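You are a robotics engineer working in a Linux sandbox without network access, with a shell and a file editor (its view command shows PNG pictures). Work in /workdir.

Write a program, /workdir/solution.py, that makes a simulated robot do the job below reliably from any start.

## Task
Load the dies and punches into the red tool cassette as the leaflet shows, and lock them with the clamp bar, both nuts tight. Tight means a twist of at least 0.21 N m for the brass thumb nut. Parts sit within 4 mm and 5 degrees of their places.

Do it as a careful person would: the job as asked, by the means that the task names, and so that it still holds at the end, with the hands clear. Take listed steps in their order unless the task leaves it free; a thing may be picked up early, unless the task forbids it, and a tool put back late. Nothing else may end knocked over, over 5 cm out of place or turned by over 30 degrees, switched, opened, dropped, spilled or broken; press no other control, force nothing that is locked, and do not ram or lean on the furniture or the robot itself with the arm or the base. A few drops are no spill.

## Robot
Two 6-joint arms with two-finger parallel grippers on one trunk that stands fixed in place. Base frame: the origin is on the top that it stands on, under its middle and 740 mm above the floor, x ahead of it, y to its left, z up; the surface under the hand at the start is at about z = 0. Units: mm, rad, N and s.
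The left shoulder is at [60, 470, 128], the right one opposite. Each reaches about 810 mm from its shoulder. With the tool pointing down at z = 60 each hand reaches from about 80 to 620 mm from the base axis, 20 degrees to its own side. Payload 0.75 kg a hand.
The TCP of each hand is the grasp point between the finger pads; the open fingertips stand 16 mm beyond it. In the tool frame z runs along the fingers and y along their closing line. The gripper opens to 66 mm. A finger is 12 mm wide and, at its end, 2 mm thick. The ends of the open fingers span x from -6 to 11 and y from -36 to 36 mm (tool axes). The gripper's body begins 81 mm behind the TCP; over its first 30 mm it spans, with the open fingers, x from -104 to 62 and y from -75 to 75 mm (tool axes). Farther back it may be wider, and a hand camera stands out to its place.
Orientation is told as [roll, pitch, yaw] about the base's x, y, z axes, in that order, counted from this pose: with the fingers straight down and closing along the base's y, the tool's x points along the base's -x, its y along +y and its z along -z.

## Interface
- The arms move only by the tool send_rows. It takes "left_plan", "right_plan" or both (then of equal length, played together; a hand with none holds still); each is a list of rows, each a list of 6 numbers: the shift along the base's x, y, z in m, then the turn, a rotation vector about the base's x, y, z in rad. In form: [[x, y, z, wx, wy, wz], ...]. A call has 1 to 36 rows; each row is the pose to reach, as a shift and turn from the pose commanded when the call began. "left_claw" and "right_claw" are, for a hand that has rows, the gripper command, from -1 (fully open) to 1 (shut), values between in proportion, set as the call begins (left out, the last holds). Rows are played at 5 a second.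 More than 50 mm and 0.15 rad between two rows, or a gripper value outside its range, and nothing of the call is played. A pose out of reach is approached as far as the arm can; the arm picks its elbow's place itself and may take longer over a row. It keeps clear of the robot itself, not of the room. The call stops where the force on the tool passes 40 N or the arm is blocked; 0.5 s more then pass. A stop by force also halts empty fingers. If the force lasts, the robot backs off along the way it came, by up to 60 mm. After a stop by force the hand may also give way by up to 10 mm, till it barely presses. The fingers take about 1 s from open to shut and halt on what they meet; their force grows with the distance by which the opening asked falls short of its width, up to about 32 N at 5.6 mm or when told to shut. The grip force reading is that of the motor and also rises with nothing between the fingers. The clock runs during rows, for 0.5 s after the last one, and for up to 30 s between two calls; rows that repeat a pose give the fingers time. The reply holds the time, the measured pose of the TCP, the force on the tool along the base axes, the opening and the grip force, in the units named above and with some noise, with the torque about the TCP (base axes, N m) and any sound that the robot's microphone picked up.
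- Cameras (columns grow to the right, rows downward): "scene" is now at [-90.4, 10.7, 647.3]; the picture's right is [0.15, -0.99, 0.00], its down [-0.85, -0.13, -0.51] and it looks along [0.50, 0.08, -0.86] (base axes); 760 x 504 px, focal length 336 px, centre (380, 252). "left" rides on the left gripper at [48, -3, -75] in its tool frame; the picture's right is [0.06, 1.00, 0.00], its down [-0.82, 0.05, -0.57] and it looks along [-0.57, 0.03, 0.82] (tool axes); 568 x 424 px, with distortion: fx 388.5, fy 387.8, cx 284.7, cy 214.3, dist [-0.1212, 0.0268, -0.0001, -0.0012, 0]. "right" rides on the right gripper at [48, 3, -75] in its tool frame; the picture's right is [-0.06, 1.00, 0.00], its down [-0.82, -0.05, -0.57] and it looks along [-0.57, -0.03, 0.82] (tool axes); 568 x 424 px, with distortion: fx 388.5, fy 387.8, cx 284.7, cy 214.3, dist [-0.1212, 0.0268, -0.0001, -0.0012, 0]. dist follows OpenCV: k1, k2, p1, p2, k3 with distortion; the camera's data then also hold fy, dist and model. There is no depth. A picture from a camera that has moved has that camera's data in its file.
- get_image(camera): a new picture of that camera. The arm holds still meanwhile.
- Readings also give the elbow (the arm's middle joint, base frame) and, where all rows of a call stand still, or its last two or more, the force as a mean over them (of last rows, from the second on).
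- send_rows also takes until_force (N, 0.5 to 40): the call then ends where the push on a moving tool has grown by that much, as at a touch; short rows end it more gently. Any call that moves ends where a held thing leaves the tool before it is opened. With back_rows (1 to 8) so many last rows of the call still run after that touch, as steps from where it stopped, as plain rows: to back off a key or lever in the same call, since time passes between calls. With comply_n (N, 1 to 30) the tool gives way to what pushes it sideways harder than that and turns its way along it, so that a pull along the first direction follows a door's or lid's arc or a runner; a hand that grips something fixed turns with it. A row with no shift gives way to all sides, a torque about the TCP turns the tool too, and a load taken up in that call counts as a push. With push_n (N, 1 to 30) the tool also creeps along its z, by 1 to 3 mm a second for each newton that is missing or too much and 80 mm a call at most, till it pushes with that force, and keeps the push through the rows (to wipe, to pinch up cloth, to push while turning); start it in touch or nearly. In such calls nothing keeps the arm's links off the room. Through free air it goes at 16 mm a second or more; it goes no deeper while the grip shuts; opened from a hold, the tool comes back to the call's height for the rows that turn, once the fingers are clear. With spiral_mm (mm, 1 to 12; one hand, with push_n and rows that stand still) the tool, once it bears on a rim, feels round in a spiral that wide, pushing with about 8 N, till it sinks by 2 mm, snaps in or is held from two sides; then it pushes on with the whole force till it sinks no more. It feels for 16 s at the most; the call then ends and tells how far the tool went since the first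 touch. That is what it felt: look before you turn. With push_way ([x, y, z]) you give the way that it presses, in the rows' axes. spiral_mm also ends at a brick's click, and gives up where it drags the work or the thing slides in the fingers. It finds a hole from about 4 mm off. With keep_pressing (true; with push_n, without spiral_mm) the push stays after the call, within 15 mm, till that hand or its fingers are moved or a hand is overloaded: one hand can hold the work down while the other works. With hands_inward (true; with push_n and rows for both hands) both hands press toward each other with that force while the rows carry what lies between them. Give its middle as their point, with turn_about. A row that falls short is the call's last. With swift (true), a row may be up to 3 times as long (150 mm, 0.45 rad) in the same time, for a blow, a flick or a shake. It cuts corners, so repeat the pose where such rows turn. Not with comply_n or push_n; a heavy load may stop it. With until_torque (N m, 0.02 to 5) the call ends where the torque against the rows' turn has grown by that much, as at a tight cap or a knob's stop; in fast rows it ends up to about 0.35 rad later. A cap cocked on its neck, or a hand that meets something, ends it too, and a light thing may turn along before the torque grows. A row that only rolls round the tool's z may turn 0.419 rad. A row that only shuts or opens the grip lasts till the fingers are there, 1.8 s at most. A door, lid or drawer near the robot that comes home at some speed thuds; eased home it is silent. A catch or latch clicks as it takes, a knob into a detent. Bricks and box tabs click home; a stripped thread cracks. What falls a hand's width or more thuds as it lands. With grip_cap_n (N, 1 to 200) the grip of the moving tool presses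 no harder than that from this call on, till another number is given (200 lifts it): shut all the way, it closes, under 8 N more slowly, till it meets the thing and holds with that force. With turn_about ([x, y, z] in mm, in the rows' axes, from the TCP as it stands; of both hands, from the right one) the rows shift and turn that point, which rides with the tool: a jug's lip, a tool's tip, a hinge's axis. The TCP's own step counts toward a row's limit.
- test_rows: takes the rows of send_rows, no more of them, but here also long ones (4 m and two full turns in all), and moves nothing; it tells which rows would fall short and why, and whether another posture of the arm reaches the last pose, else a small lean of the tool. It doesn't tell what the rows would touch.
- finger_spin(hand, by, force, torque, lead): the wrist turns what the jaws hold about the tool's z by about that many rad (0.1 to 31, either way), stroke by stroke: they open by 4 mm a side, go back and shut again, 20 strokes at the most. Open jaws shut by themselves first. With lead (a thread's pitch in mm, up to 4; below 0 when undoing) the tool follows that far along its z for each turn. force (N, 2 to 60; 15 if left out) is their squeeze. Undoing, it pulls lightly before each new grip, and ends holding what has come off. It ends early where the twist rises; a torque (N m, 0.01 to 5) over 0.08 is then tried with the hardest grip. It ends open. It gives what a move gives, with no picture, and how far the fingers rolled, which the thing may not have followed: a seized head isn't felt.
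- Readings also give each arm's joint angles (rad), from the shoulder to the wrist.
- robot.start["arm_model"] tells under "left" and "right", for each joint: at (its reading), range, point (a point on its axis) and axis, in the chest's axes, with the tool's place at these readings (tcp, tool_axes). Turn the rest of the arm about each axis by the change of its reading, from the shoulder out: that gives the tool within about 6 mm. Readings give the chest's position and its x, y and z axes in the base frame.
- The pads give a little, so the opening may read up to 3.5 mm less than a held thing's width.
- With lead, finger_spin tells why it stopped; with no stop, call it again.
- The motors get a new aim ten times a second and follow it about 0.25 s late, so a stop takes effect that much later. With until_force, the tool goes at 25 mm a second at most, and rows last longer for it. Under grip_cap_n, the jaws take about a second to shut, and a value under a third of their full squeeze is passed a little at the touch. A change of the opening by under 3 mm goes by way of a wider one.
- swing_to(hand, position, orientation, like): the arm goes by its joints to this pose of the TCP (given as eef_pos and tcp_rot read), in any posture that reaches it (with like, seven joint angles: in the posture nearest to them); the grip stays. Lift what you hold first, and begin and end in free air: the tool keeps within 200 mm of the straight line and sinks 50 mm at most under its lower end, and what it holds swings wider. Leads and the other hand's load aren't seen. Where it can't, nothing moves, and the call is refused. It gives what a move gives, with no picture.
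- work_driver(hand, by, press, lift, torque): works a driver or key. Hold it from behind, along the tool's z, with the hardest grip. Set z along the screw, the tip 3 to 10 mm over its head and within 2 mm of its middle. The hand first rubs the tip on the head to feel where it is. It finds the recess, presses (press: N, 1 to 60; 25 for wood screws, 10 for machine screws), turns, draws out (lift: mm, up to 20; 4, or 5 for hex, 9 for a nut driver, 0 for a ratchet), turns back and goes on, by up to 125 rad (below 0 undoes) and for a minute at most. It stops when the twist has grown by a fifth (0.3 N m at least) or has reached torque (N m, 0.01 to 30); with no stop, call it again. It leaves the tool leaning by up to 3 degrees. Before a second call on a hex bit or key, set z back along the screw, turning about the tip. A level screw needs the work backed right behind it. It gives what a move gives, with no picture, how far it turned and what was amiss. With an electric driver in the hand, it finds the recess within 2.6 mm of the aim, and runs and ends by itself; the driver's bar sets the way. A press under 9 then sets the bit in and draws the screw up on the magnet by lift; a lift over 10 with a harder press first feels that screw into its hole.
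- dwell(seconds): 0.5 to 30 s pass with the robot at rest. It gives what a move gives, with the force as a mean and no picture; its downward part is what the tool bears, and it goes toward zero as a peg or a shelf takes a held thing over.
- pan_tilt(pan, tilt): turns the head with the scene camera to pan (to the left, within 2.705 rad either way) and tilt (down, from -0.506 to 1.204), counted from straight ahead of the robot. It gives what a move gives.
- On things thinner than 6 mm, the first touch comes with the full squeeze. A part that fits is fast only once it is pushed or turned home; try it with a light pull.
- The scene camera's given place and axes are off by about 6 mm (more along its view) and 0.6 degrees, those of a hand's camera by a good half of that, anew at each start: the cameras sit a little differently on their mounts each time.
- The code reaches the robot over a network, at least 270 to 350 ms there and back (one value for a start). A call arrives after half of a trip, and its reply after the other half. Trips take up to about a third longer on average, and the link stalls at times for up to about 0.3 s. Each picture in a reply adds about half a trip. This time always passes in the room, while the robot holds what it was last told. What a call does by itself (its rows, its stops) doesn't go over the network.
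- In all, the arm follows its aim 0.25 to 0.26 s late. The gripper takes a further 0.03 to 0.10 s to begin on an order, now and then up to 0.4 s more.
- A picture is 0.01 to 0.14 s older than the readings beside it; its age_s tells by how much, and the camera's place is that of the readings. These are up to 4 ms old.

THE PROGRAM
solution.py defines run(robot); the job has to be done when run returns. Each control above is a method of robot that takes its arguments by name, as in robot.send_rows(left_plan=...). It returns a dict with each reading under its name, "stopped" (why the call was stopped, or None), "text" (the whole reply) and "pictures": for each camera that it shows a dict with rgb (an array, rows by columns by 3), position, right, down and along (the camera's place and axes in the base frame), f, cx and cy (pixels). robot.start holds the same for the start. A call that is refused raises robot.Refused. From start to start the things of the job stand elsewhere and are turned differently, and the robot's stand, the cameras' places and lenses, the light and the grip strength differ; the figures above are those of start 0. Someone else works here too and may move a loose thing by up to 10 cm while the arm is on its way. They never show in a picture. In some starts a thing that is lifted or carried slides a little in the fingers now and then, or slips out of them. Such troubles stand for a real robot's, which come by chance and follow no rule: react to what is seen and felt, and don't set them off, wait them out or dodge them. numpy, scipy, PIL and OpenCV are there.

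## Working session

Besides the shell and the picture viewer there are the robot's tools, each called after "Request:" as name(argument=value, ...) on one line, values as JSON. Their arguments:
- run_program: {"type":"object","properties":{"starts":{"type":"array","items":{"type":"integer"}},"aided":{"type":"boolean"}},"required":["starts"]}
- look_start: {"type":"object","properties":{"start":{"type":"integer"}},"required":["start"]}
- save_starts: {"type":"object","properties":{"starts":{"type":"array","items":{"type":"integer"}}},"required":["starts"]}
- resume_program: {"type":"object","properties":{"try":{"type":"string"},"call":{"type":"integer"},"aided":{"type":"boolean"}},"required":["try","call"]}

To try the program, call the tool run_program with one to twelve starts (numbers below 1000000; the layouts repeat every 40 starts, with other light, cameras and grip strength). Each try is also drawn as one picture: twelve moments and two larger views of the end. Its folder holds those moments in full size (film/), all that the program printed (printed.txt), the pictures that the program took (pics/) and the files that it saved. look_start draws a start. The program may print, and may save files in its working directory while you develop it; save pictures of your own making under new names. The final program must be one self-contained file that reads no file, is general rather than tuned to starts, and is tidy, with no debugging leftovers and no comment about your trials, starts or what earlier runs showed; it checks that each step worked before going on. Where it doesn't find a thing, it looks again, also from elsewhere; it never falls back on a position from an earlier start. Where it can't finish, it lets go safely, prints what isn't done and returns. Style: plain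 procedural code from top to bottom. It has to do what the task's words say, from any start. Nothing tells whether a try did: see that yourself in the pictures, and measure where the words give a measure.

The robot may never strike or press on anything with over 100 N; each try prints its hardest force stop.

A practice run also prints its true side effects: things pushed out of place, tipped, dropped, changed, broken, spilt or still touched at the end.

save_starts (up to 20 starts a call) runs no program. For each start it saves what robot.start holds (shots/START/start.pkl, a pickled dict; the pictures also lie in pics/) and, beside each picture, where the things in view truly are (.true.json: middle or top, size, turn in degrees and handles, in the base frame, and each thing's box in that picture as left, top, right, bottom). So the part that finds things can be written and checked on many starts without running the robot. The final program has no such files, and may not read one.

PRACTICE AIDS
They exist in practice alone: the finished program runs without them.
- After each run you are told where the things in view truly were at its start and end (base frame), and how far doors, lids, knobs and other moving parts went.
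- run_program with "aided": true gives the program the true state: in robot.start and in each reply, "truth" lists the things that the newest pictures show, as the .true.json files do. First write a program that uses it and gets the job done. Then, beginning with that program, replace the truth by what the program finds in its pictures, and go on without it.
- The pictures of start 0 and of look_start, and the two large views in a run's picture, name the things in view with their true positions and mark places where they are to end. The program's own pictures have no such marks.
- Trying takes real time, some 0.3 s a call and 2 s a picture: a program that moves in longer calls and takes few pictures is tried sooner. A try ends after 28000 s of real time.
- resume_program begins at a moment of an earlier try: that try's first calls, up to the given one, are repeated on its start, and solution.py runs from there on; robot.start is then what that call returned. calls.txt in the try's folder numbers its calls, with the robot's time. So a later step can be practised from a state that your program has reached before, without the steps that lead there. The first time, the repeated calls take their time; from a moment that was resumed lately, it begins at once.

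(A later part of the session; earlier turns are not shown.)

```bash
cd /workdir; cat src/s2.py src/s3.py
```

```text
# ---------------------------------------------------------------------------------------------- shapes

CASSETTE_TOP, RACK_TOP, SEAT, SLOT_X, SLOT_END, STUD_Y, STUD_TOP = 23.6, 19.3, 9.7, 31.9, 70.8, 118.0, 51.6
BAR_SEAT, NUT_ON_STUD, NUT_SEAT = 31.5, 47.6, 40.1
COLOURS = ['red', 'orange', 'yellow', 'green', 'blue', 'white']
OUTLINE = 8
SHAPES = {}


def box(x0, x1, y0, y1, z0, z1):
    return np.array([(x, y, z) for z in (z0, z1) for x, y in ((x0, y0), (x1, y0), (x1, y1), (x0, y1))], float)


def rim(x, y, z, radius, corners=24):
    a = np.arange(corners) * 2 * np.pi / corners
    return np.c_[x + radius * np.cos(a), y + radius * np.sin(a), np.full(corners, z)]


def cylinder(x, y, z0, z1, radius):
    return np.r_[rim(x, y, z0, radius, 12), rim(x, y, z1, radius, 12)]


def loop(points):
    return [(a, b, np.zeros(3)) for a, b in zip(points, np.roll(points, -1, 0))]


def prism_edges(corners):
    low, high = np.split(np.array(corners, float), 2)
    return loop(low) + loop(high) + [(a, b, np.zeros(3)) for a, b in zip(low, high)]


def round_edges(x, y, z0, z1, radius):
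    """The upper rim of a cylinder, and lines on its side that count only where they are its outline."""
    return loop(rim(x, y, z1, radius)) + [(a, a + [0, 0, z1 - z0], n)
                                          for a, n in zip(rim(x, y, z0, radius), rim(0, 0, 0, 1))]


def hull_shape(solids):
    """A shape made of convex solids, each given by its corners."""
    planes = [np.unique(ConvexHull(s).equations.round(4), axis=0) for s in solids]
    corners = np.concatenate(solids)
    centre = (corners.min(0) + corners.max(0)) / 2
    return dict(planes=np.array([np.resize(p, (max(map(len, planes)), 4)) for p in planes], np.float32),
                solids=solids, corners=corners, centre=centre, radius=norm(corners - centre).max(),
                half=corners.max(0) - centre)


def skin_points(solids, spacing):
    """Points all over the surfaces of convex solids, corners first, about `spacing` apart."""
    steps = np.linspace(0, 1, 25)
    shares = np.array([(a, b, 1 - a - b) for a in steps for b in steps if a + b < 1.001])
    points = np.concatenate(solids + [(shares @ solid[ConvexHull(solid).simplices]).reshape(-1, 3) for solid in solids])
    chosen, gaps, corners = [], np.full(len(points), np.inf), sum(map(len, solids))
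    while gaps.max() > spacing or gaps[:corners].max() > spacing / 3:
        chosen.append(gaps[:corners].argmax() if gaps[:corners].max() > spacing / 3 else gaps.argmax())
        gaps = np.minimum(gaps, norm(points - points[chosen[-1]]))
    return points[chosen]


def make_shape(solids, edges, colour=None, band=None, spacing=2.5):
    """Adds sample points on the edges and faces; the colour covers all faces, or the sides within the band."""
    shape, random = hull_shape(solids), np.random.default_rng(0)
    samples = []
    for a, b, normal in edges:
        count = max(int(round(norm(b - a) / spacing)), 1)
        samples += [np.r_[a + (b - a) * (i + 0.5) / count, (b - a) / count, normal, -1] for i in range(count)]
    for solid in solids:
        hull = ConvexHull(solid)
        a, b, c = solid[hull.simplices].transpose(1, 0, 2)
        area = norm(np.cross(b - a, c - a)) / 2
        count = int(area.sum() / (3 * spacing ** 2))
        for i in np.searchsorted(np.cumsum(area) / area.sum(), (np.arange(count) + 0.5) / count):
            p, normal = random.dirichlet([1, 1, 1]) @ [a[i], b[i], c[i]], hull.equations[i, :3]
            painted = colour and (band is None or band[0] + 1 < p[Z] < band[1] - 1 and abs(normal[Y]) > 0.9)
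            if distance_to(shape, p[None] + 0.1 * normal)[0] > 0:
                samples.append(np.r_[p, 0, 0, 0, normal, OUTLINE + 1 + COLOURS.index(colour) if painted else OUTLINE])
    samples = np.array(samples)
    shape.update(points=samples[:, :3], along=samples[:, 3:6], normals=samples[:, 6:9],
                 clue=samples[:, 9].astype(int), spacing=spacing, colour=colour)
    return shape


def distance_to(shape, points):
    planes = shape['planes']
    return (planes[..., :3] @ points.T.astype(np.float32) + planes[..., 3:]).max(1).min(0)


def hidden_by(shape, points, eye, skin=0.25):
    """Which points the shape covers as seen from the eye, all in the shape's frame."""
    planes = shape['planes']
    near = planes[..., :3] @ points.T.astype(np.float32) + planes[..., 3:] + skin
    far = (planes[..., :3] @ eye.astype(np.float32) + planes[..., 3])[..., None] + skin
    with np.errstate(divide='ignore', invalid='ignore'):
        crossing = near / (near - far)
    enters = np.where(near > 0, np.where(far > 0, 9, crossing), 0).max(1)
    leaves = np.where((near <= 0) & (far > 0), crossing, 1).min(1)
    return (enters < leaves).any(0)


def tool_shape(family, length, colour, ear=0.0):
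    """A die or punch: x along its length, y across its profile, z up from the bottom of its tang."""
    half = length / 2 - 0.25

    def both_sides(profile):
        return profile + [(-y, z) for y, z in profile[::-1] if y > 0]

    def prism(profile):
        return np.array([(x, y, z) for x in (-half, half) for y, z in profile])

    tang, flange = [(5.05, 0), (6.45, 1.4), (6.45, 13.9)], [(17.85, 13.9), (17.85, 21.8)]
    solids = [prism(both_sides(tang)), prism(both_sides(flange)), box(-half, half, -5, 5, 5, 50)]
    if family == 'die':
        body = [(13, 21.8), (13, 57), (11.2, 58.8), (6, 58.8), (0, 51.9)]
        solids += [prism(body + [(0, 21.8)]) * [1, side, 1] for side in (1, -1)]
    else:
        body = [(13, 21.8), (13, 43.1), (6.9, 53.7), (6.9, 73.65), (0.9, 80.5)]
        solids += [prism(both_sides(body[:3])), prism(both_sides(body[2:]))]
    back, front = np.split(prism(both_sides(tang + flange + body)), 2)
    front[front[:, Z] > 70, X] += ear
    edges = loop(back) + [(a, b, np.zeros(3)) for a, b in zip(back, front)]
    if ear:
        slope = np.array([(half, 6.9, 57.9), (half + ear, 6.9, 71.4)])
        front = np.r_[front[:8], slope, front[8:12], slope[::-1] * [1, -1, 1], front[12:]]
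        solids.append(np.r_[front[8:16], front[8:16] * [0, 1, 1]])
    edges += loop(front) + [(np.array([-half, y, z]), np.array([half, y, z]), np.zeros(3))
                            for y in (-13, 13) for z in (34.8, 43)[:2 if family == 'die' else 1]]
    shape = make_shape(solids, edges, colour, (34.8, 43))
    shape.update(family=family, length=2 * half, ear=ear, mass=length * (0.011 if family == 'die' else 0.0125),
                 weight_at=np.array([0, 0, 31.0 if family == 'die' else 36.0]))
    lying = turn(X, np.radians(98 if family == 'die' else 102))
    shape['rests'] = [np.eye(4), lying, turn(Y, -np.pi / 2)] + ([inv(lying), turn(Y, 1.34)] if ear else [])
    return shape


def build_shapes():
    for length, colour in ((40, 'green'), (20, 'red'), (50, 'blue'), (30, 'yellow')):
        SHAPES[colour + ' die'] = tool_shape('die', length, colour)
    for length, colour in ((35, 'orange'), (25, 'blue')):
        SHAPES[colour + ' punch'] = tool_shape('punch', length, colour)
    SHAPES['ear punch'] = tool_shape('punch', 40, None, ear=11.75)

    solids = [box(-135, 135, -17.55, 17.55, 0, 7.5), box(-44.2, 44.2, -7.65, 7.65, 79.3, 92)]
    edges = prism_edges(solids[0]) + prism_edges(solids[1])
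    for side in (-1, 1):
        solids.append(cylinder(34 * side, 0, 7.5, 79.3, 4.9))
        edges += loop(rim(STUD_Y * side, 0, 7.5, 4.7, 12)) + round_edges(34 * side, 0, 7.5, 79.3, 4.9)[24:]
    SHAPES['clamp bar'] = dict(make_shape(solids, edges, 'yellow', spacing=4), family='bar', mass=0.35,
                               weight_at=np.array([0, 0, 20.0]), rests=[np.eye(4), turn(X, np.radians(96))])

    edges = (round_edges(0, 0, 5.75, 16.7, 14.85) + round_edges(0, 0, 0, 5.75, 8.9) + loop(rim(0, 0, 5.75, 14.85))
             + loop(rim(0, 0, 0, 8.9)) + loop(rim(0, 0, 16.7, 5.05, 12)))
    solids = [cylinder(0, 0, 5.75, 16.7, 14.85), cylinder(0, 0, 0, 5.75, 8.9)]
    SHAPES['nut'] = dict(make_shape(solids, edges, 'yellow'), family='nut', mass=0.06,
                         weight_at=np.array([0, 0, 10.0]), rests=[np.eye(4), turn(X, np.pi), turn(Y, np.pi / 2)])

    top = CASSETTE_TOP
    solids = [box(-40, 40, -SLOT_END, SLOT_END, 0, SEAT), box(6.9 - SLOT_X, SLOT_X - 6.9, -SLOT_END, SLOT_END, 0, top)]
    edges = prism_edges(box(-61.7, 61.7, -141.75, 141.75, 0, top)) + loop(box(-59.15, -54, -119.8, 119.8, top, top)[:4])
    for side in (-1, 1):
        y = STUD_Y * side
        solids += [box(SLOT_X + 6.9, 61.7, -SLOT_END, SLOT_END, 0, top) * [side, 1, 1],
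                   box(-61.7, 61.7, SLOT_END, 141.75, 0, top) * [1, side, 1],
                   cylinder(0, y, top, BAR_SEAT, 11.9), cylinder(0, y, top, STUD_TOP, 4)]
        edges += loop(box(SLOT_X * side - 6.9, SLOT_X * side + 6.9, -SLOT_END, SLOT_END, top, top)[:4])
        edges += round_edges(0, y, top, BAR_SEAT, 11.9) + round_edges(0, y, BAR_SEAT, STUD_TOP, 4)
    SHAPES['cassette'] = dict(make_shape(solids, edges, 'red', spacing=5), top=top)

    solids = [box(-71.85, 71.85, -87.85, 87.85, 0, RACK_TOP)]
    edges = prism_edges(solids[0])
    for x, y in ((-45, -45), (-45, 45), (45, -45), (45, 45)):
        edges += loop(box(x - 7.6, x + 7.6, y - 28, y + 28, RACK_TOP, RACK_TOP)[:4])
    SHAPES['rack'] = dict(make_shape(solids, edges, 'white', spacing=5), top=RACK_TOP)

    for side in (-1, 1):
        cover = np.array([(-4, -1, 17.5), (9, -1, 17.5), (-4, 3, 17.5), (9.5, 3, 17.5), (-33, 5, -58), (-33, 28, -58),
                          (19, 17, -15), (19, 2, -15), (31, 26, -38), (31, 4, -38), (31, 6, -58), (31, 28, -58)])
        SHAPES['finger cover', side] = hull_shape([cover * [1, side, 1]])
    tip = np.r_[box(-2.5, 7.8, 0, 2, 16.2, 16.2)[:4], box(-14, 14.2, 3, 15, -15, -15)[:4], box(-20, 17, 4.5, 20, -28, -28)[:4]]
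    SHAPES['finger skin'] = np.r_[skin_points([tip], 4.5), skin_points([box(-28, 32, 5, 25, -72, -28)], 10)]
    SHAPES['hand'] = hull_shape([box(-22, 22, -75, 75, -100, -72), box(22, 62, -12, 12, -100, -70),
                                 box(-120, -22, -37, 37, -145, -94), box(-45, 45, -45, 45, -230, -81)])
    SHAPES['hand skin'] = skin_points(SHAPES['hand']['solids'], 20)
    SHAPES['upper arm'] = hull_shape([box(-28, 28, -55, 55, -30, 60), box(-22, 22, -35, 35, 0, 325),
                                      box(0, 85, -55, 55, 270, 330)])
    SHAPES['forearm'] = hull_shape([box(-35, 35, -50, 50, -30, 330)])
    SHAPES['unknown'] = hull_shape([cylinder(0, 0, 0, 100, 45)])
    SHAPES['unseen'] = hull_shape([box(-300, 900, -800, 800, 0, 100)])
    SHAPES['pole'] = hull_shape([np.r_[rim(0, 0, 0, 56, 12), rim(0, 0, 55, 48, 12)], cylinder(0, 0, 0, 105, 38),
                                 np.r_[rim(0, 0, 80, 23, 12), rim(-130, 0, 600, 23, 12)]])
    SHAPES['arm base'] = hull_shape([cylinder(0, 0, 0, 7, 118), cylinder(0, 0, 0, 95, 74), cylinder(0, 0, 0, 155, 60),
                                     box(-195, 0, -55, 55, 0, 70)])


def new_thing(kind, T):
    return dict(kind=kind, shape=SHAPES[kind], T=T)


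def centre_of(thing):
    return put(thing['T'], thing['shape']['centre'])


# ---------------------------------------------------------------------------------------------- vision

HUES = np.radians([206, 188, 159, 69, 0])
ON_TABLE = np.array([12, 12, 0.4, 0.004, 0.004, 0.3])
ANY_WAY = np.array([12, 12, 8, 0.25, 0.25, 0.3])
FROM_AFAR, CLOSE_UP = (4, 3, 2, 1.5, 1, 0.8, 0.8), (9, 7, 5, 3.5, 2.5, 1.8, 1.3, 1, 1)


def new_view(picture, T=None):
    """A picture without lens distortion, its edge strengths and its colours."""
    image, f, c = picture['rgb'].astype(np.float32), picture['f'], np.array([picture['cx'], picture['cy']])
    valid = np.ones(image.shape[:2], np.float32)
    if 'dist' in picture:
        K = np.array([[f, 0, c[0]], [0, picture['fy'], c[1]], [0, 0, 1]])
        c = np.array([310.0, 230.0])
        maps = cv2.initUndistortRectifyMap(K, np.array(picture['dist']), np.diag([-1.0, -1, 1]),
                                           np.array([[f, 0, c[0]], [0, f, c[1]], [0, 0, 1]]), (620, 460), cv2.CV_32F)
        image = cv2.remap(image, *maps, cv2.INTER_CUBIC, borderMode=cv2.BORDER_REPLICATE).clip(0, 255)
        valid = cv2.remap(valid, *maps, cv2.INTER_NEAREST)
    if T is None:
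        u, _, v = np.linalg.svd(np.c_[picture['right'], picture['down'], picture['along']])
        T = frame(u @ v, picture['position'])
    valid = cv2.erode(valid, np.ones((7, 7)), borderValue=0) > 0
    return dict(image=image.round().astype(np.uint8), valid=valid, f=f, c=c, T=T, covers=[])


def developed(view):
    """Adds what is worked out from the pixels; only the views in use carry it."""
    if 'edges' in view:
        return view
    smooth = cv2.GaussianBlur(view['image'].astype(np.float32), (0, 0), 0.7)
    gx, gy = (cv2.Scharr(np.sqrt(smooth + 8), cv2.CV_32F, *order) / 32 for order in ((1, 0), (0, 1)))
    edges = cv2.merge([(gx * gx).sum(2), (gx * gy).sum(2), (gy * gy).sum(2)])
    noise = np.percentile((edges[..., 0] + edges[..., 2])[view['valid']][::7], 40)
    r, g, b = cv2.split(np.log(smooth + 4))
    blueness, greenness, light = b - r, g - (r + b) / 2, (r + g + b) / 3
    table = view['valid'] & (np.abs(blueness - 0.43) < 0.26) & (np.abs(greenness) < 0.09) & (light > 3.2)
    blue, green, bright = ((np.median(layer[table]) for layer in (blueness, greenness, light))
                           if table.mean() > 0.04 else (0.43, 0, 4.1))
    blueness, greenness = blueness - blue, greenness - green
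    shade = cv2.morphologyEx(light, cv2.MORPH_CLOSE, np.ones((2 * int(30 * view['f'] / view['T'][Z, 3]) + 1,) * 2))
    other = np.maximum.reduce([(-blueness - 0.1) / 0.12, (blueness - 0.15) / 0.17, (np.abs(greenness) - 0.05) / 0.1,
                               (np.minimum(shade, bright) - light - 0.4) / 0.45]).clip(0, 1)
    hue, strength = np.arctan2(1.15 * greenness, blueness + 0.43), np.hypot(1.15 * greenness, blueness + 0.43)
    colours = [np.exp((np.cos(hue - h) - 1) / 0.08) * ((strength - least) / 0.25).clip(0, 1)
               for h, least in zip(HUES, (0.35, 0.45, 0.35, 0.15, 0.6))]
    colours.append(((light - bright - 0.3) / 0.3).clip(0, 1) * (strength < 0.3))
    view.update(edges=edges / (5 * noise + 0.0015), areas=(255 * np.array([other] + colours)).astype(np.uint8))
    return view


def project(view, points, T=None):
    Q = put(inv(view['T'] if T is None else T), points)
    return Q[..., :2] / np.maximum(Q[..., 2:], 1) * view['f'] + view['c']


def pixels(image, uv):
    """Row and column of the pixels nearest to uv, kept inside the picture."""
    return (np.clip(np.rint(uv[..., 1]), 0, image.shape[0] - 1).astype(int),
            np.clip(np.rint(uv[..., 0]), 0, image.shape[1] - 1).astype(int))


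def on_level(view, uv, z):
    ray = np.r_[(uv - view['c']) / view['f'], 1] @ view['T'][:3, :3].T
    return view['T'][:3, 3] + ray * (z - view['T'][Z, 3]) / ray[Z]


def silhouette(view, things, margin=0):
    """The pixels that things cover; what lies behind the camera is cut off."""
    mask = np.zeros(view['valid'].shape, np.uint8)
    for thing in things:
        for solid in thing['shape']['solids']:
            Q = put(inv(view['T']) @ thing['T'], solid)
            front, back = Q[Q[:, Z] > 3], Q[Q[:, Z] <= 3]
            if len(front):
                share = (front[:, None, Z:] - 3) / (front[:, None, Z:] - back[:, Z:])
                Q = np.r_[front, (front[:, None] + share * (back - front[:, None])).reshape(-1, 3)]
                uv = (Q[:, :2] / Q[:, 2:] * view['f'] + view['c']).clip(-30000, 30000)
                cv2.fillConvexPoly(mask, cv2.convexHull(np.rint(uv).astype(np.int32)), 1)
    return cv2.dilate(mask, np.ones((2 * margin + 1,) * 2)) > 0


def facing(shape, toward):
    """Weights of the sample points for unit directions toward the eye, before any is hidden."""
    slant = (shape['normals'] * toward).sum(-1)
    length = norm(np.cross(shape['along'], toward))
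    outline = np.abs(slant) * norm(shape['along']) <= 0.131 * length
    return np.where(shape['clue'] < 0, outline * length / shape['spacing'], slant.clip(0))


def in_sight(view, shape, M, others):
    """Weights of a shape's sample points at the pose M in the camera; those that are not seen get none."""
    eye = inv(M)[:3, 3]
    toward = eye - shape['points']
    Q = put(M, shape['points'])
    uv = Q[:, :2] / np.maximum(Q[:, 2:], 1) * view['f'] + view['c']
    fineness = np.minimum(shape['spacing'] * view['f'] / np.maximum(Q[:, Z], 1) / 3, 1)
    weights = facing(shape, toward / norm(toward)[:, None]) * view['valid'][pixels(view['valid'], uv)] * (Q[:, Z] > 20)
    weights *= np.where(shape['clue'] < 0, fineness, fineness ** 2)
    middle = put(M, shape['centre'])
    for other, N in [(shape, M)] + [(o['shape'], inv(view['T']) @ o['T']) for o in others + view['covers']]:
        place = put(N, other['centre'])
        nearest = middle * np.clip(place @ middle / (middle @ middle), 0, 1)
        if norm(place - nearest) < shape['radius'] + other['radius']:
            seen = np.flatnonzero(weights)
            weights[seen[hidden_by(other, put(inv(N), Q[seen]), inv(N)[:3, 3])]] = 0
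    return weights


def match_edges(view, shape, M, chosen, width):
    """For edge points: the offset (px) to the picture's edges, how well they are borne out, and the slope of
    the offset against a shift and turn of the shape about its origin, in camera axes."""
    Q, along = put(M, shape['points'][chosen]), shape['along'][chosen] @ M[:3, :3].T
    ray = Q[:, :2] / Q[:, 2:]
    tangent = along[:, :2] - ray * along[:, 2:]
    normal = np.c_[-tangent[:, 1], tangent[:, 0]] / (norm(tangent)[:, None] + 1e-9)
    step = 0.75
    offsets = np.arange(-int(2.6 * width / step) - 2, int(2.6 * width / step) + 3) * step
    uv = ((ray * view['f'] + view['c'])[:, None] + offsets[:, None] * normal[:, None]).astype(np.float32)
    tensor = cv2.remap(developed(view)['edges'], uv, None, cv2.INTER_CUBIC)
    across = (tensor @ np.c_[normal[:, 0] ** 2, 2 * normal.prod(1), normal[:, 1] ** 2][..., None])[..., 0].clip(0)
    total = (tensor[..., 0] + tensor[..., 2]).clip(0)[:, 1:-1]
    a, b, c = np.sqrt(across[:, :-2]), np.sqrt(across[:, 1:-1]), np.sqrt(across[:, 2:])
    place = offsets[1:-1] + step * (0.5 * (a - c) / np.minimum(a - 2 * b + c, -1e-6)).clip(-0.5, 0.5)
    votes = ((b > a) & (b >= c)) * (b * b / (b * b + 1 + 5 * (total - b * b).clip(0))) * np.exp(-0.5 * (place / width) ** 2)
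    support = votes.sum(1)
    slope = np.c_[normal, -(normal * ray).sum(1)] * view['f'] / Q[:, 2:]
    return ((votes * place).sum(1) / (support + 1e-9), support.clip(0, 1),
            np.c_[slope, np.cross(Q - M[:3, 3], slope)])


def adjust(links, poses_at, spread, widths, x=None, drift=None, slack=0.35):
    """Fits parameters x to the pictures.  Each link is (view, shape, things that may hide it); poses_at(x) gives
    the pose of each link's shape in its camera, from which it may drift by about `slack` mm on its own."""
    x = np.zeros(len(spread)) if x is None else x.copy()
    drift = np.zeros((len(links), 6)) if drift is None else drift.copy()
    stiffness = np.diag((slack * np.array([1, 1, 1.5, 0.006, 0.006, 0.006])) ** -2.0)
    for count, width in enumerate(widths):
        poses = poses_at(x)
        if count % 4 == 0:
            moved = np.array([poses_at(x + step) for step in np.eye(len(x)) * 1e-5])
            spin = moved[..., :3, :3] @ np.swapaxes(poses[:, :3, :3], 1, 2)
            slopes = np.concatenate([(moved - poses)[..., :3, 3], spin[..., [2, 0, 1], [1, 2, 0]]], -1) / 1e-5
            weights = [in_sight(view, shape, changed(M, d), others) * (shape['clue'] < 0)
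                       for (view, shape, others), M, d in zip(links, poses, drift)]
        A, g, kept = np.diag(spread ** -2.0), -x / spread ** 2, []
        for i, (view, shape, _) in enumerate(links):
            chosen, H, b, J = np.flatnonzero(weights[i] > 0.1), np.zeros((6, 6)), np.zeros(6), slopes[:, i].T
            if len(chosen):
                offset, support, slope = match_edges(view, shape, changed(poses[i], drift[i]), chosen, width)
                weighted = slope.T * weights[i][chosen] * support / (support + 0.15) / (2 * width ** 2)
                H = weighted @ slope
                b = weighted @ offset * 1.3 + H @ drift[i]
            K = inv(H + stiffness)
            A += J.T @ (H - H @ K @ H) @ J
            g += J.T @ (b - H @ K @ b)
            kept.append((K, H @ J, b))
        step = np.linalg.solve(A, g)
        x += step
        drift = np.array([K @ (b - HJ @ step) for K, HJ, b in kept])
    return x, [changed(M, d) for M, d in zip(poses_at(x), drift)]


def agreement(view, shape, M, others):
    """Weight seen and weight borne out, for the edges, the area and the colour of a shape."""
    weights, clue = in_sight(view, shape, M, others), shape['clue']
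    borne = np.zeros(len(weights))
    chosen = np.flatnonzero((weights > 0) & (clue < 0))
    if len(chosen):
        size = 0.3 * view['f'] / norm(put(M, shape['centre']))
        borne[chosen] = match_edges(view, shape, M, chosen, np.hypot(0.7, size))[1]
    chosen = np.flatnonzero((weights > 0) & (clue >= 0))
    where = pixels(view['valid'], project(view, shape['points'][chosen], inv(M)))
    borne[chosen] = developed(view)['areas'][(clue[chosen] - OUTLINE, *where)] / 255
    return np.array([(weights[part].sum(), weights[part] @ borne[part])
                     for part in (clue < 0, clue == OUTLINE, clue > OUTLINE)])


def fit(thing, views, others, spread, widths=FROM_AFAR, axes=np.eye(4)):
    """The thing moved to where it suits the views best, with its score and the share of its edges borne out.
    The spread tells how far it may shift along the axes and turn about them."""
    shape, cameras = thing['shape'], inv(np.array([view['T'] for view in views]))
    middle = thing['T'] @ shift(*shape['centre'])

    def pose_at(x):
        return changed(middle, (x.reshape(2, 3) @ axes[:3, :3].T).ravel()) @ shift(*-shape['centre'])

    x, poses = adjust([(view, shape, others) for view in views], lambda x: cameras @ pose_at(x), spread, widths)
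    seen, borne = sum(agreement(view, shape, M, others) for view, M in zip(views, poses)).T
    score = (borne - seen * [0.3, 0.45, 0.3]) @ [1, 0.8, 3 if shape.get('family') in ('die', 'punch') else 0.8]
    return dict(thing, T=pose_at(x), score=score, seen=seen, shares=borne / (seen + 1e-6))


def clue_maps(view, known, reach):
    """Evidence at half size for edges of eight directions within `reach` px, for area and for each colour.
    Where known things are seen, only colours and what cannot be their own edges count."""
    edges, taken = developed(view)['edges'], silhouette(view, known, 2)
    usable = view['valid'] & ~silhouette(view, view['covers'], 2)
    size = 2 * int(reach / 2) + 1
    maps = []
    for a in np.arange(8) * np.pi / 8:
        across = edges @ np.float32([np.cos(a) ** 2, np.sin(2 * a), np.sin(a) ** 2])
        strength = across / (across + 1 + 5 * (edges[..., 0] + edges[..., 2] - across))
        maps.append(cv2.GaussianBlur(cv2.dilate(strength, np.ones((size, size))), (0, 0), reach / 2) - 0.45)
    areas = view['areas'] / np.float32(255)
    maps += [(areas[0] - 0.45) * 0.8 * ~taken] + [(colour - 0.25) * 2 * ~taken for colour in areas[1:]]
    return np.array([(m * usable)[::2, ::2] for m in maps], np.float32)


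def clue_of(shape, chosen, M):
    """For sample points at the pose M in the camera, the clue map that speaks for each."""
    Q, along = put(M, shape['points'][chosen]), shape['along'][chosen] @ M[:3, :3].T
    tangent = along[:, :2] - Q[:, :2] / Q[:, 2:] * along[:, 2:]
    direction = np.rint(np.arctan2(tangent[:, 0], -tangent[:, 1]) * 8 / np.pi).astype(int) % 8
    return np.where(shape['clue'][chosen] < 0, direction, shape['clue'][chosen])


def sphere_points(count):
    z, a = 1 - (2 * np.arange(count) + 1) / count, np.arange(count) * np.pi * (3 - 5 ** 0.5)
    return np.c_[np.sqrt(1 - z * z) * np.cos(a), np.sqrt(1 - z * z) * np.sin(a), z]


DIRECTIONS = sphere_points(400)


def seen_along(shape, direction):
    """Every other sample point that is seen from about this direction, and its weight."""
    index = int(np.argmax(DIRECTIONS @ direction))
    table = shape.setdefault('table', {})
    if index not in table:
        weights = facing(shape, DIRECTIONS[index])
        weights[1::2] = 0
        chosen = np.flatnonzero(weights > 0.25)
        chosen = chosen[~hidden_by(shape, shape['points'][chosen], shape['centre'] + 400 * DIRECTIONS[index])]
        table[index] = chosen, weights[chosen].astype(np.float32)
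    return table[index]


def attitudes(shape, any_way):
    """Turns in which a shape may rest on a flat top, or else turns of all sorts."""
    tilts = shape['rests']
    if any_way:
        ups = sphere_points(150)
        ups = ups[ups[:, X] >= 0] if not shape.get('ear') else ups
        tilts = [turn(Y, -np.arccos(z)) @ turn(Z, -np.arctan2(y, x)) for x, y, z in ups]
    step = 6 if shape['family'] == 'bar' else 15 if any_way else 10
    found = []
    for tilt in tilts:
        level = abs(tilt[Z, Z]) > 0.999 and not shape.get('ear')
        span = (step if shape['family'] == 'nut' else 180) if level else 360
        found += list(turn(Z, np.radians(np.arange(0, span, step))) @ tilt)
    return found


def search(kinds, spot, views, known, floors, any_way=False):
    """The best-fitting things of these kinds within about 30 mm of a spot, best first."""
    radius = max(SHAPES[kind]['radius'] for kind in kinds)
    cell = 3.0 if radius < 100 else 5.0
    play, half = 11, 12 + int(radius / cell) + 1
    levels = np.arange(int((max(floors) + min(2 * radius, 160)) / cell) + 2)
    z, x, y = np.meshgrid(levels, *[np.arange(-half, half + 1)] * 2, indexing='ij')
    grid = np.stack([x, y, z], -1) * cell + [*spot[:2], 0]
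    volumes = []
    for view in views:
        scale = view['f'] / norm(view['T'][:3, 3] - spot)
        maps = clue_maps(view, known, max(0.7 * cell * scale, 1.5)) * min(scale, 1)
        volume = maps[(slice(None), *pixels(maps[0], project(view, grid) / 2))]
        volumes.append(sliding_window_view(volume, (2 * play + 1,) * 2, (2, 3)))
    guesses = []
    for kind in kinds:
        shape = SHAPES[kind]
        for R, floor in ((R, floor) for R in attitudes(shape, any_way) for floor in floors):
            T = shift(*spot[:2] - put(R, shape['centre'])[:2], floor - put(R, shape['corners'])[:, Z].min()) @ R
            score = 0
            for view, volume in zip(views, volumes):
                M = inv(view['T']) @ T
                chosen, weights = seen_along(shape, inv(M)[:3, 3] - shape['centre'])
                x, y, z = np.rint((put(T, shape['points'][chosen]) - [*spot[:2], 0]) / cell).astype(int).T
                windows = volume[clue_of(shape, chosen, M), z.clip(0, levels[-1]), x + half - play, y + half - play]
                score = score + weights @ windows.reshape(len(chosen), -1)
            best = np.array(divmod(int(score.argmax()), 2 * play + 1)) - play
            guesses.append((score.max(), new_thing(kind, shift(*best * cell) @ T)))
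    picked, most = [], 12 if any_way else 4
    for _, guess in sorted(guesses, key=lambda g: -g[0]):
        same = [p for p in picked if p['kind'] == guess['kind']]
        if ((not same or len(picked) < 3 * most and len(same) < most) and all(apart(guess, p) > 9 for p in same)
                and part_clearance(guess['shape'], guess['T'][None], known, False)[0] > -6):
            picked.append(guess)
    spread = ANY_WAY if any_way else ON_TABLE
    return sorted((fit(guess, views, known, spread) for guess in picked), key=lambda thing: -thing['score'])


def twins(shape):
    """The turns that leave a shape looking the same."""
    count = 1 if shape.get('ear') else 24 if shape['family'] == 'nut' else 2
    return turn(Z, np.arange(count) * 2 * np.pi / count)


def apart(a, b):
    """How far the corners of a thing lie, at the most, from those of the same thing at another pose."""
    corners = a['shape']['corners']
    return norm(put(a['T'] @ twins(a['shape']), corners) - put(b['T'], corners)).max(1).min()
```

```bash
cd /workdir; cat src/s4.py src/s5.py
```

```text
# ------------------------------------------------------------------------------------- keeping clear

HOME = (250, 435, 280)


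def body_of(arm, q):
    frames = joint_frames(arm['base'], q)
    return [new_thing('upper arm', frames[1]), new_thing('forearm', frames[2]), new_thing('hand', frames[5])]


def fingers_at(T, opening):
    return [new_thing(('finger cover', side), T @ shift(y=side * opening / 2)) for side in (1, -1)]


def whole_arm(arm):
    return body_of(arm, posture(arm)) + fingers_at(tool(arm), arm['opening'])


def other_arm(w, arm):
    return next(other for other in w['arms'] if other['side'] != arm['side'])


def things_about(w, *but):
    """All that stands on the table, except the given things."""
    return [thing for thing in w['room'] + [w['cassette']] + w['racks'] + w['parts'] + w['unknown']
            if not any(thing is other for other in but)]


def clearance(points, radii, things, table=True):
    """For each set of points (poses x points x 3), the least gap of balls around them to things and table."""
    gaps = (points[..., Z] - radii).min(-1) if table else np.full(len(points), 99.0)
    low, high = points.min(1), points.max(1)
    reach = 30 + np.max(radii)
    for thing in things:
        shape = thing['shape']
        corners = put(thing['T'], shape['corners'])
        rows = np.flatnonzero(np.maximum(low - corners.max(0), corners.min(0) - high).max(1) < reach)
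        local = put(inv(thing['T']), points[rows])
        row, point = np.nonzero((np.abs(local - shape['centre']) - shape['half']).max(-1) < 30 + radii)
        np.minimum.at(gaps, rows[row], distance_to(shape, local[row, point]) - radii[point] - thing.get('berth', 0))
    return gaps


def arm_clearance(arm, q, opening, things):
    """For postures q, the least gap of the fingers, and of the hand and links less a margin for their size."""
    frames = joint_frames(arm['base'], q)
    finger, hand = SHAPES['finger skin'], SHAPES['hand skin']
    upper, fore = np.linspace([10, 0, 190], [55, 0, 300], 4), np.linspace([0, 0, 40], [0, 0, 300], 8)
    points = np.concatenate([put(frames[5] @ shift(y=side * opening / 2), finger * [1, side, 1]) for side in (1, -1)]
                            + [put(frames[5], hand), put(frames[1], upper), put(frames[2], fore)], 1)
    return clearance(points, np.repeat([0.0, 7, 58, 48], [2 * len(finger), len(hand), 4, 8]), things)


def part_clearance(shape, poses, things, table=True):
    if 'skin' not in shape:
        shape['skin'] = skin_points(shape['solids'], 1.8 * shape['spacing'] + 2)
    return clearance(put(poses, shape['skin']), np.zeros(len(shape['skin'])), things, table)


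def way_is_clear(arm, a, b, things, ends):
    """Whether the joints can go straight from a to b.  Near the `ends` (pose, gap) the gap asked for shrinks."""
    poses = tool_at(arm, np.array([a, b]))
    count = int(max(norm(poses[1, :3, 3] - poses[0, :3, 3]) / 14, np.abs(b - a).max() / 0.07)) + 2
    q = np.linspace(a, b, count)
    poses = tool_at(arm, q)
    needed = np.min([np.minimum(gap - 2 + 0.12 * norm(poses[:, :3, 3] - T[:3, 3]), 18) for T, gap in ends], 0)
    return joint_margin(arm, q).min() > -0.05 and (gaps_at(arm, q, things) > needed).all()


def gaps_at(arm, q, things):
    gaps = arm_clearance(arm, q, arm['opening'], things)
    if arm['held']:
        gaps = np.minimum(gaps, part_clearance(arm['held']['shape'], tool_at(arm, q) @ arm['held']['grip'], things))
    return gaps


def detours(arm, q):
    """The posture itself, then postures above it and drawn in toward the shoulder."""
    raised = joints_for(arm['base'], shift(z=[25, 55, 90, 140, 200]) @ tool_at(arm, q))
    drawn_in = np.array([q[0], -0.45, 1.85, 0, 1.6, q[5]])
    inward = np.array([-0.45 * arm['side'], -0.4, 1.85, 0, 1.6, q[5]])
    found = np.r_[raised, [q + share * (drawn_in - q) for share in (0.15, 0.3, 0.6, 1)], [inward]]
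    return [q] + list(found[(joint_margin(arm, found) > 0) & (np.abs(found - q)[:, 3:].max(1) < 1.8)])


def effort(arm, a, b):
    """A measure of the way between postures, in mm."""
    return (np.abs(b - a) * [350, 350, 250, 50, 60, 30]).sum(-1)


def plan_way(w, arm, start, goal):
    """The shortest of a few ways, through up to two further postures, that keeps clear of everything."""
    things = things_about(w) + [dict(part, berth=20) for part in whole_arm(other_arm(w, arm))]
    ends = list(zip(tool_at(arm, np.array([start, goal])), gaps_at(arm, np.array([start, goal]), things)))
    firsts, lasts, clear = detours(arm, start), detours(arm, goal), {}
    ways = [[start, a, b, goal] for a in firsts for b in lasts]
    for way in sorted(ways, key=lambda way: effort(arm, np.array(way[:-1]), np.array(way[1:])).sum()):
        for a, b in (way[:2], way[2:], way[1:3]):
            if (id(a), id(b)) not in clear:
                clear[id(a), id(b)] = a is b or way_is_clear(arm, a, b, things, ends)
            if not clear[id(a), id(b)]:
                break
        else:
            return way
    return None


def travel(w, arm, goal):
    """Brings the arm to a posture, gently if it holds something, and slows down toward the end."""
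    way = plan_way(w, arm, posture(arm), goal)
    if way is None:
        raise Setback('the %s arm finds no clear way' % arm['name'])
    path = []
    for a, b in zip(way, way[1:]):
        if a is not b:
            move = change(tool_at(arm, a), tool_at(arm, b))
            rows = max(norm(move[:3]) / 36, norm(move[3:]) / 0.11, np.abs(b - a).max() / 0.11) * (1.3 if arm['held'] else 1)
            speeds = np.r_[0.5, np.ones(int(rows)), 0.5, 0.2]
            path += [a + (b - a) * share for share in np.cumsum(speeds) / speeds.sum()]
    follow(arm, path)


def home_of(arm):
    return joints_for(arm['base'], shift(*np.multiply(HOME, [1, arm['side'], 1])) @ pointing(0, 0))


def park(w, arm):
    if np.abs(posture(arm) - home_of(arm)).max() > 0.12:
        travel(w, arm, home_of(arm))


def take_over(w, arm):
    """Makes this the arm at work: the other one gets out of the way."""
    park(w, other_arm(w, arm))
    w['at work'] = arm


# --------------------------------------------------------------------------------------------- looking

CELL = 3.0
GROUND = np.stack(np.meshgrid(np.arange(-330, 930, CELL), np.arange(-840, 840, CELL), indexing='ij'), -1)


def disc(diameter):
    return cv2.getStructuringElement(cv2.MORPH_ELLIPSE, (2 * int(diameter / 2) + 1,) * 2)


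def from_above(view, mask, z):
    """A mask of the picture laid out on the level z, in the cells of GROUND."""
    uv = project(view, np.dstack([GROUND, np.full(GROUND.shape[:2], z)]).reshape(-1, 3))
    return (mask & view['valid'])[pixels(mask, uv)].reshape(GROUND.shape[:2]).astype(np.uint8)


def patches(mask, least):
    """The places of the connected patches of a ground mask that cover at least so many square mm."""
    count, labels, stats, _ = cv2.connectedComponentsWithStats(mask)
    return [GROUND[labels == i].astype(np.float32) for i in range(1, count) if stats[i, 4] * CELL ** 2 >= least]


def coloured(view, colour):
    return developed(view)['areas'][1 + COLOURS.index(colour)] > 110


def find_plates(view, kind):
    """Cassettes or racks in a view from above, found by their colour and size, best first."""
    shape, found = SHAPES[kind], []
    size = 2 * shape['half'][:2]
    mask = from_above(view, coloured(view, shape['colour']), RACK_TOP)
    mask = cv2.morphologyEx(cv2.morphologyEx(mask, cv2.MORPH_CLOSE, disc(7)), cv2.MORPH_OPEN, disc(11))
    for patch in patches(mask, 0.45 * size.prod()):
        centre, sides, angle = cv2.minAreaRect(patch)
        if np.abs(np.sort(sides) / size - 1).max() < 0.3:
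            yaw = np.radians(angle + (90 if sides[0] > sides[1] else 0))
            guesses = [new_thing(kind, shift(*centre) @ turn(Z, yaw + half)) for half in (0, np.pi)]
            found.append(max((fit(guess, [view], [], ON_TABLE) for guess in guesses), key=lambda plate: plate['score']))
    return sorted((plate for plate in found if plate['shares'][0] > 0.4), key=lambda plate: -plate['score'])


def find_room(w, view):
    """Puts the walls at the table's far and left edges, and a tall block where something large hides the table."""
    table = cv2.morphologyEx(from_above(view, developed(view)['areas'][0] < 128, 0), cv2.MORPH_OPEN, disc(7))
    centre, sides, angle = cv2.minAreaRect(np.concatenate(patches(table, 4000)))
    quarters = round(angle / 90)
    T, (a, b) = shift(*centre) @ turn(Z, np.radians(angle - 90 * quarters)), np.roll(sides, quarters) / 2
    w['table'] = dict(shape=hull_shape([box(-a, a, -b, b, -1, 0)]), T=T)
    w['room'] = [dict(new_thing('pole', np.eye(4)), berth=5)]
    w['room'] += [new_thing('arm base', shift(*arm['base'][:2, 3])) for arm in w['arms']]
    known = silhouette(view, view['covers'] + [w['cassette']] + w['racks'] + w['room'], 4)
    hidden = from_above(view, (view['areas'][0] >= 128) & ~known, 0) * on_table(w, GROUND, 6)
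    for span in ((a, a + 300, -b, b), (-a, a, b, b + 300)):
        w['room'].append(dict(kind='wall', shape=hull_shape([box(*span, 0, 900)]), T=T, berth=3))
    white = from_above(view, coloured(view, 'white'), 0)
    count, labels = cv2.connectedComponents(cv2.morphologyEx(hidden, cv2.MORPH_OPEN, np.ones((25, 25))))
    for block in (labels == i for i in range(1, count)):
        paper = white[block].mean() > 0.4
        if not paper:
            block = cv2.dilate(block.astype(np.uint8), disc(41)) * cv2.morphologyEx(hidden, cv2.MORPH_OPEN, disc(7)) > 0
        foot = cv2.convexHull(GROUND[block].astype(np.float32))[:, 0]
        foot = np.c_[np.r_[foot, foot + (foot - view['T'][:2, 3]) * 0.3], np.zeros(2 * len(foot))]
        w['room'].append(dict(kind='block', shape=hull_shape([np.r_[foot, foot + [140 * paper, 0, 330]]]),
                              T=np.eye(4), berth=3))


def on_table(w, places, margin):
    local = (places[..., :2] - w['table']['T'][:2, 3]) @ w['table']['T'][:2, :2]
    return (np.abs(local) < w['table']['shape']['half'][:2] - margin).all(-1)


def scene_view(w):
    for arm in w['arms']:
        park(w, arm)
    view = new_view(w['robot'].get_image(camera='scene')['pictures']['scene'])
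    view.update(given=view['T'], T=view['T'] @ w['scene error'], covers=sum(map(whole_arm, w['arms']), []))
    return view


def hand_view(w, arm):
    picture = w['robot'].get_image(camera=arm['name'])['pictures'][arm['name']]
    view = new_view(picture, tool(arm) @ arm['mount'])
    view.update(arm=arm, read=arm['read'], covers=fingers_at(tool(arm), arm['opening'])
                + body_of(arm, posture(arm))[:2] + whole_arm(other_arm(w, arm)))
    return view


LOOKS = np.array([pointing(yaw, pitch) @ turn(Z, roll) for pitch in (0, 0.35, 0.7) for yaw in np.arange(12) * np.pi / 6
                  for roll in np.arange(4 if pitch else 1) * np.pi / 2])


def outlooks(w, arm, spot, distances):
    """Clear postures from which the hand camera sees a spot between the fingers, and the camera's places."""
    places = np.array([48, 0, -75]) + np.outer(distances, [-0.4, 0, 0.917])
    q = joints_for(arm['base'], (shift(*spot) @ LOOKS[:, None] @ shift(*-places.T)).reshape(-1, 4, 4))
    q = q[joint_margin(arm, q) > 0.08]
    q = q[arm_clearance(arm, q, WIDE, things_about(w)) > 22]
    eyes = (tool_at(arm, q) @ arm['mount'])[:, :3, 3]
    rays = spot + (eyes - spot)[:, None] * np.linspace(0.25, 1, 12)[:, None]
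    free = clearance(rays, np.zeros(12), w['room'] + w['parts']) > 8
    return q[free], eyes[free]


def line_up(view, plates, reach=80):
    """The turn of the camera that lays the plates on what the picture shows."""
    margin, best = reach // 2, (-np.inf, None)
    maps = np.pad(clue_maps(view, [], 4), ((0, 0), (margin, margin), (margin, margin)))
    windows = sliding_window_view(maps, (2 * margin + 1,) * 2, (1, 2))
    for roll in np.radians(np.arange(-9, 10, 1.5)):
        camera, score = view['T'] @ turn(Z, roll), 0
        for plate in plates:
            shape, M = plate['shape'], inv(camera) @ plate['T']
            chosen, weights = seen_along(shape, inv(M)[:3, 3] - shape['centre'])
            uv = project(view, shape['points'][chosen], inv(M)) / 2
            weights = weights * (np.abs(uv - view['c'] / 2) < view['c'] / 2).all(1)
            seen = windows[(clue_of(shape, chosen, M), *pixels(view['valid'][::2, ::2], uv))]
            score = score + weights @ seen.reshape(len(chosen), -1)
        down, right = (np.array(divmod(int(score.argmax()), 2 * margin + 1)) - margin) * 2 / view['f']
        if score.max() > best[0]:
            best = score.max(), turn(Z, roll) @ twist([0, 0, 0, down, -right, 0])
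    return best[1]


def calibration_postures(w, arm, count):
    """Postures as unlike as can be, from which the cassette or the nearest rack is seen."""
    cassette = w['cassette']['T']
    rack = min(w['racks'] + [w['cassette']], key=lambda plate: norm(plate['T'][:3, 3] - arm['base'][:3, 3]))
    spots = [put(cassette, np.array([0, y, 20.0])) for y in (-70, 70)] + [(rack['T'] + cassette)[:3, 3] / 2, rack['T'][:3, 3]]
    q = np.concatenate([outlooks(w, arm, spot, [250])[0] for spot in spots])
    q = q[(np.abs(q[:, 5]) < 2.5) & (np.abs(q[:, 3]) < 1.4) & (joint_margin(arm, q) > 0.15)]
    scaled = q * [2, 1.5, 1.5, 1, 1.5, 0.6]
    chosen = [norm(scaled - np.median(scaled, 0)).argmin()]
    while len(chosen) < count:
        chosen.append(norm(scaled[:, None] - scaled[chosen]).min(1).argmax())
    tour = [chosen.pop(0)]
    while chosen:
        tour.append(chosen.pop(effort(arm, q[tour[-1]], q[chosen]).argmin()))
    return q[tour]


def calibrate(w, scene):
    """Looks at cassette and racks with both hands, and fits the joints' offsets, the places of arms and
    cameras, and the places of cassette and racks to all these pictures."""
    plates, views = [w['cassette']] + w['racks'], [scene]
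    first = [shift(*plate['T'][:2, 3]) @ turn(Z, np.arctan2(*plate['T'][[1, 0], 0])) for plate in plates]
    nominal = [(arm['base'], arm['mount']) for arm in w['arms']]
    spread = np.r_[np.tile(np.r_[0.006, 0.008, 0.01, 0.03, 0.04, 0.04, np.repeat([3, 0.004, 3.5, 0.006], 3)], 2),
                   np.repeat([6, 0.01], 3), np.tile([15, 15, 0.03], len(plates))]

    def poses_at(x):
        for arm, (base, mount), part in zip(w['arms'], nominal, x[:36].reshape(2, 3, 6)):
            arm.update(offsets=part[0], base=base @ twist(part[1]), mount=mount @ twist(part[2]))
        w['scene error'] = twist(x[36:42])
        for plate, T, part in zip(plates, first, x[42:].reshape(-1, 3)):
            plate['T'] = T @ twist([part[0], part[1], 0, 0, 0, part[2]])
        scene['T'] = scene['given'] @ w['scene error']
        for arm in w['arms']:
            own = [view for view in views[1:] if view['arm'] is arm]
            for view, T in zip(own, tool_at(arm, np.reshape([view['read'] for view in own], (-1, 6)) + arm['offsets'])):
                view['T'], view['tool'] = T @ arm['mount'], T
        return (inv(np.array([view['T'] for view in views]))[:, None] @ [plate['T'] for plate in plates]).reshape(-1, 4, 4)

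    def refit(x, widths, turned=np.eye(4)):
        poses = poses_at(x)
        drift = np.zeros((len(poses), 6))
        drift[-len(plates):] = [change(M, inv(turned) @ M) for M in poses[-len(plates):]]
        for view in views[1:]:
            view['covers'] = fingers_at(view['tool'], WIDE)
        links = [(view, plate['shape'], []) for view in views for plate in plates]
        x = adjust(links, poses_at, spread, widths, x, drift)[0]
        seen, borne = sum(agreement(views[-1], plate['shape'], M, []) for plate, M in zip(plates, poses_at(x)[-len(plates):]))[0]
        return x, borne / (seen + 20)

    x = refit(np.zeros(len(spread)), (2, 1.5, 1, 1))[0]
    for arm in w['arms']:
        take_over(w, arm)
        for q in calibration_postures(w, arm, 8):
            try:
                travel(w, arm, q)
            except Setback:
                swing(arm, posture(arm))
                continue
            views.append(hand_view(w, arm))
            fitted, share = refit(x, (5, 4, 3, 2, 1.5, 1.5, 1, 1), line_up(views[-1], plates))
            if share > 0.45:
                x = fitted
            else:
                views.pop()
                poses_at(x)
        if sum(view.get('arm') is arm for view in views) < 5:
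            raise Setback('the %s hand camera does not find the cassette' % arm['name'])
    refit(x, (1.5, 1, 0.8, 0.8))


def spots_in(w, view):
    """Places where the view shows something on the table, or on cassette or racks, that is not accounted for."""
    margin = int(3 * view['f'] / view['T'][Z, 3]) + 2
    strange = (developed(view)['areas'][0] > 128) & ~cv2.dilate((~silhouette(view, [w['table']])).astype(np.uint8), disc(9)).astype(bool)
    for plate in [w['cassette']] + w['racks']:
        body, studs = (dict(plate, shape=dict(solids=[solid for solid in plate['shape']['solids']
                                                      if (solid[:, Z].max() > plate['shape']['top']) == high]))
                       for high in (False, True))
        odd = silhouette(view, [body]) & ~coloured(view, plate['shape']['colour']) & ~silhouette(view, [studs], margin)
        odd = cv2.morphologyEx(odd.astype(np.uint8), cv2.MORPH_OPEN, disc(3 * margin)) > 0
        strange = strange & ~silhouette(view, [plate], margin) | odd
    known = [thing for thing in w['room'] if thing['kind'] != 'wall'] + w['parts'] + view['covers']
    strange = cv2.morphologyEx(from_above(view, strange & ~silhouette(view, known, margin), 24), cv2.MORPH_OPEN, disc(3))
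    amount = cv2.GaussianBlur(strange.astype(np.float32), (0, 0), 12 / CELL)
    peaks = (amount == cv2.dilate(amount, disc(15))) & (amount > 0.2)
    return [(np.r_[place, 24], size) for place, size in zip(GROUND[peaks], amount[peaks])]


def look_at(w, spot):
    """Two hand views of a spot from different sides, taken with the nearer arm if it can."""
    for arm in sorted(w['arms'], key=lambda arm: norm(spot - arm['base'][:3, 3]) - 60 * (arm is w['at work'])):
        q, eyes = outlooks(w, arm, spot, [200, 235, 280])
        rays, views = (eyes - spot) / norm(eyes - spot)[:, None], []
        cost = 3 * norm(eyes - spot) + 900 * np.abs(rays[:, Z] - 0.77)
        while len(views) < 2 and np.isfinite(cost).any():
            best = (cost + 0.6 * effort(arm, posture(arm), q)).argmin()
            cost[best] = np.inf
            take_over(w, arm)
            if plan_way(w, arm, posture(arm), q[best]):
                travel(w, arm, q[best])
                views.append(hand_view(w, arm))
                cost += 2500 * (rays @ rays[best] - 0.55).clip(0)
        if views:
            return views
    return []
```

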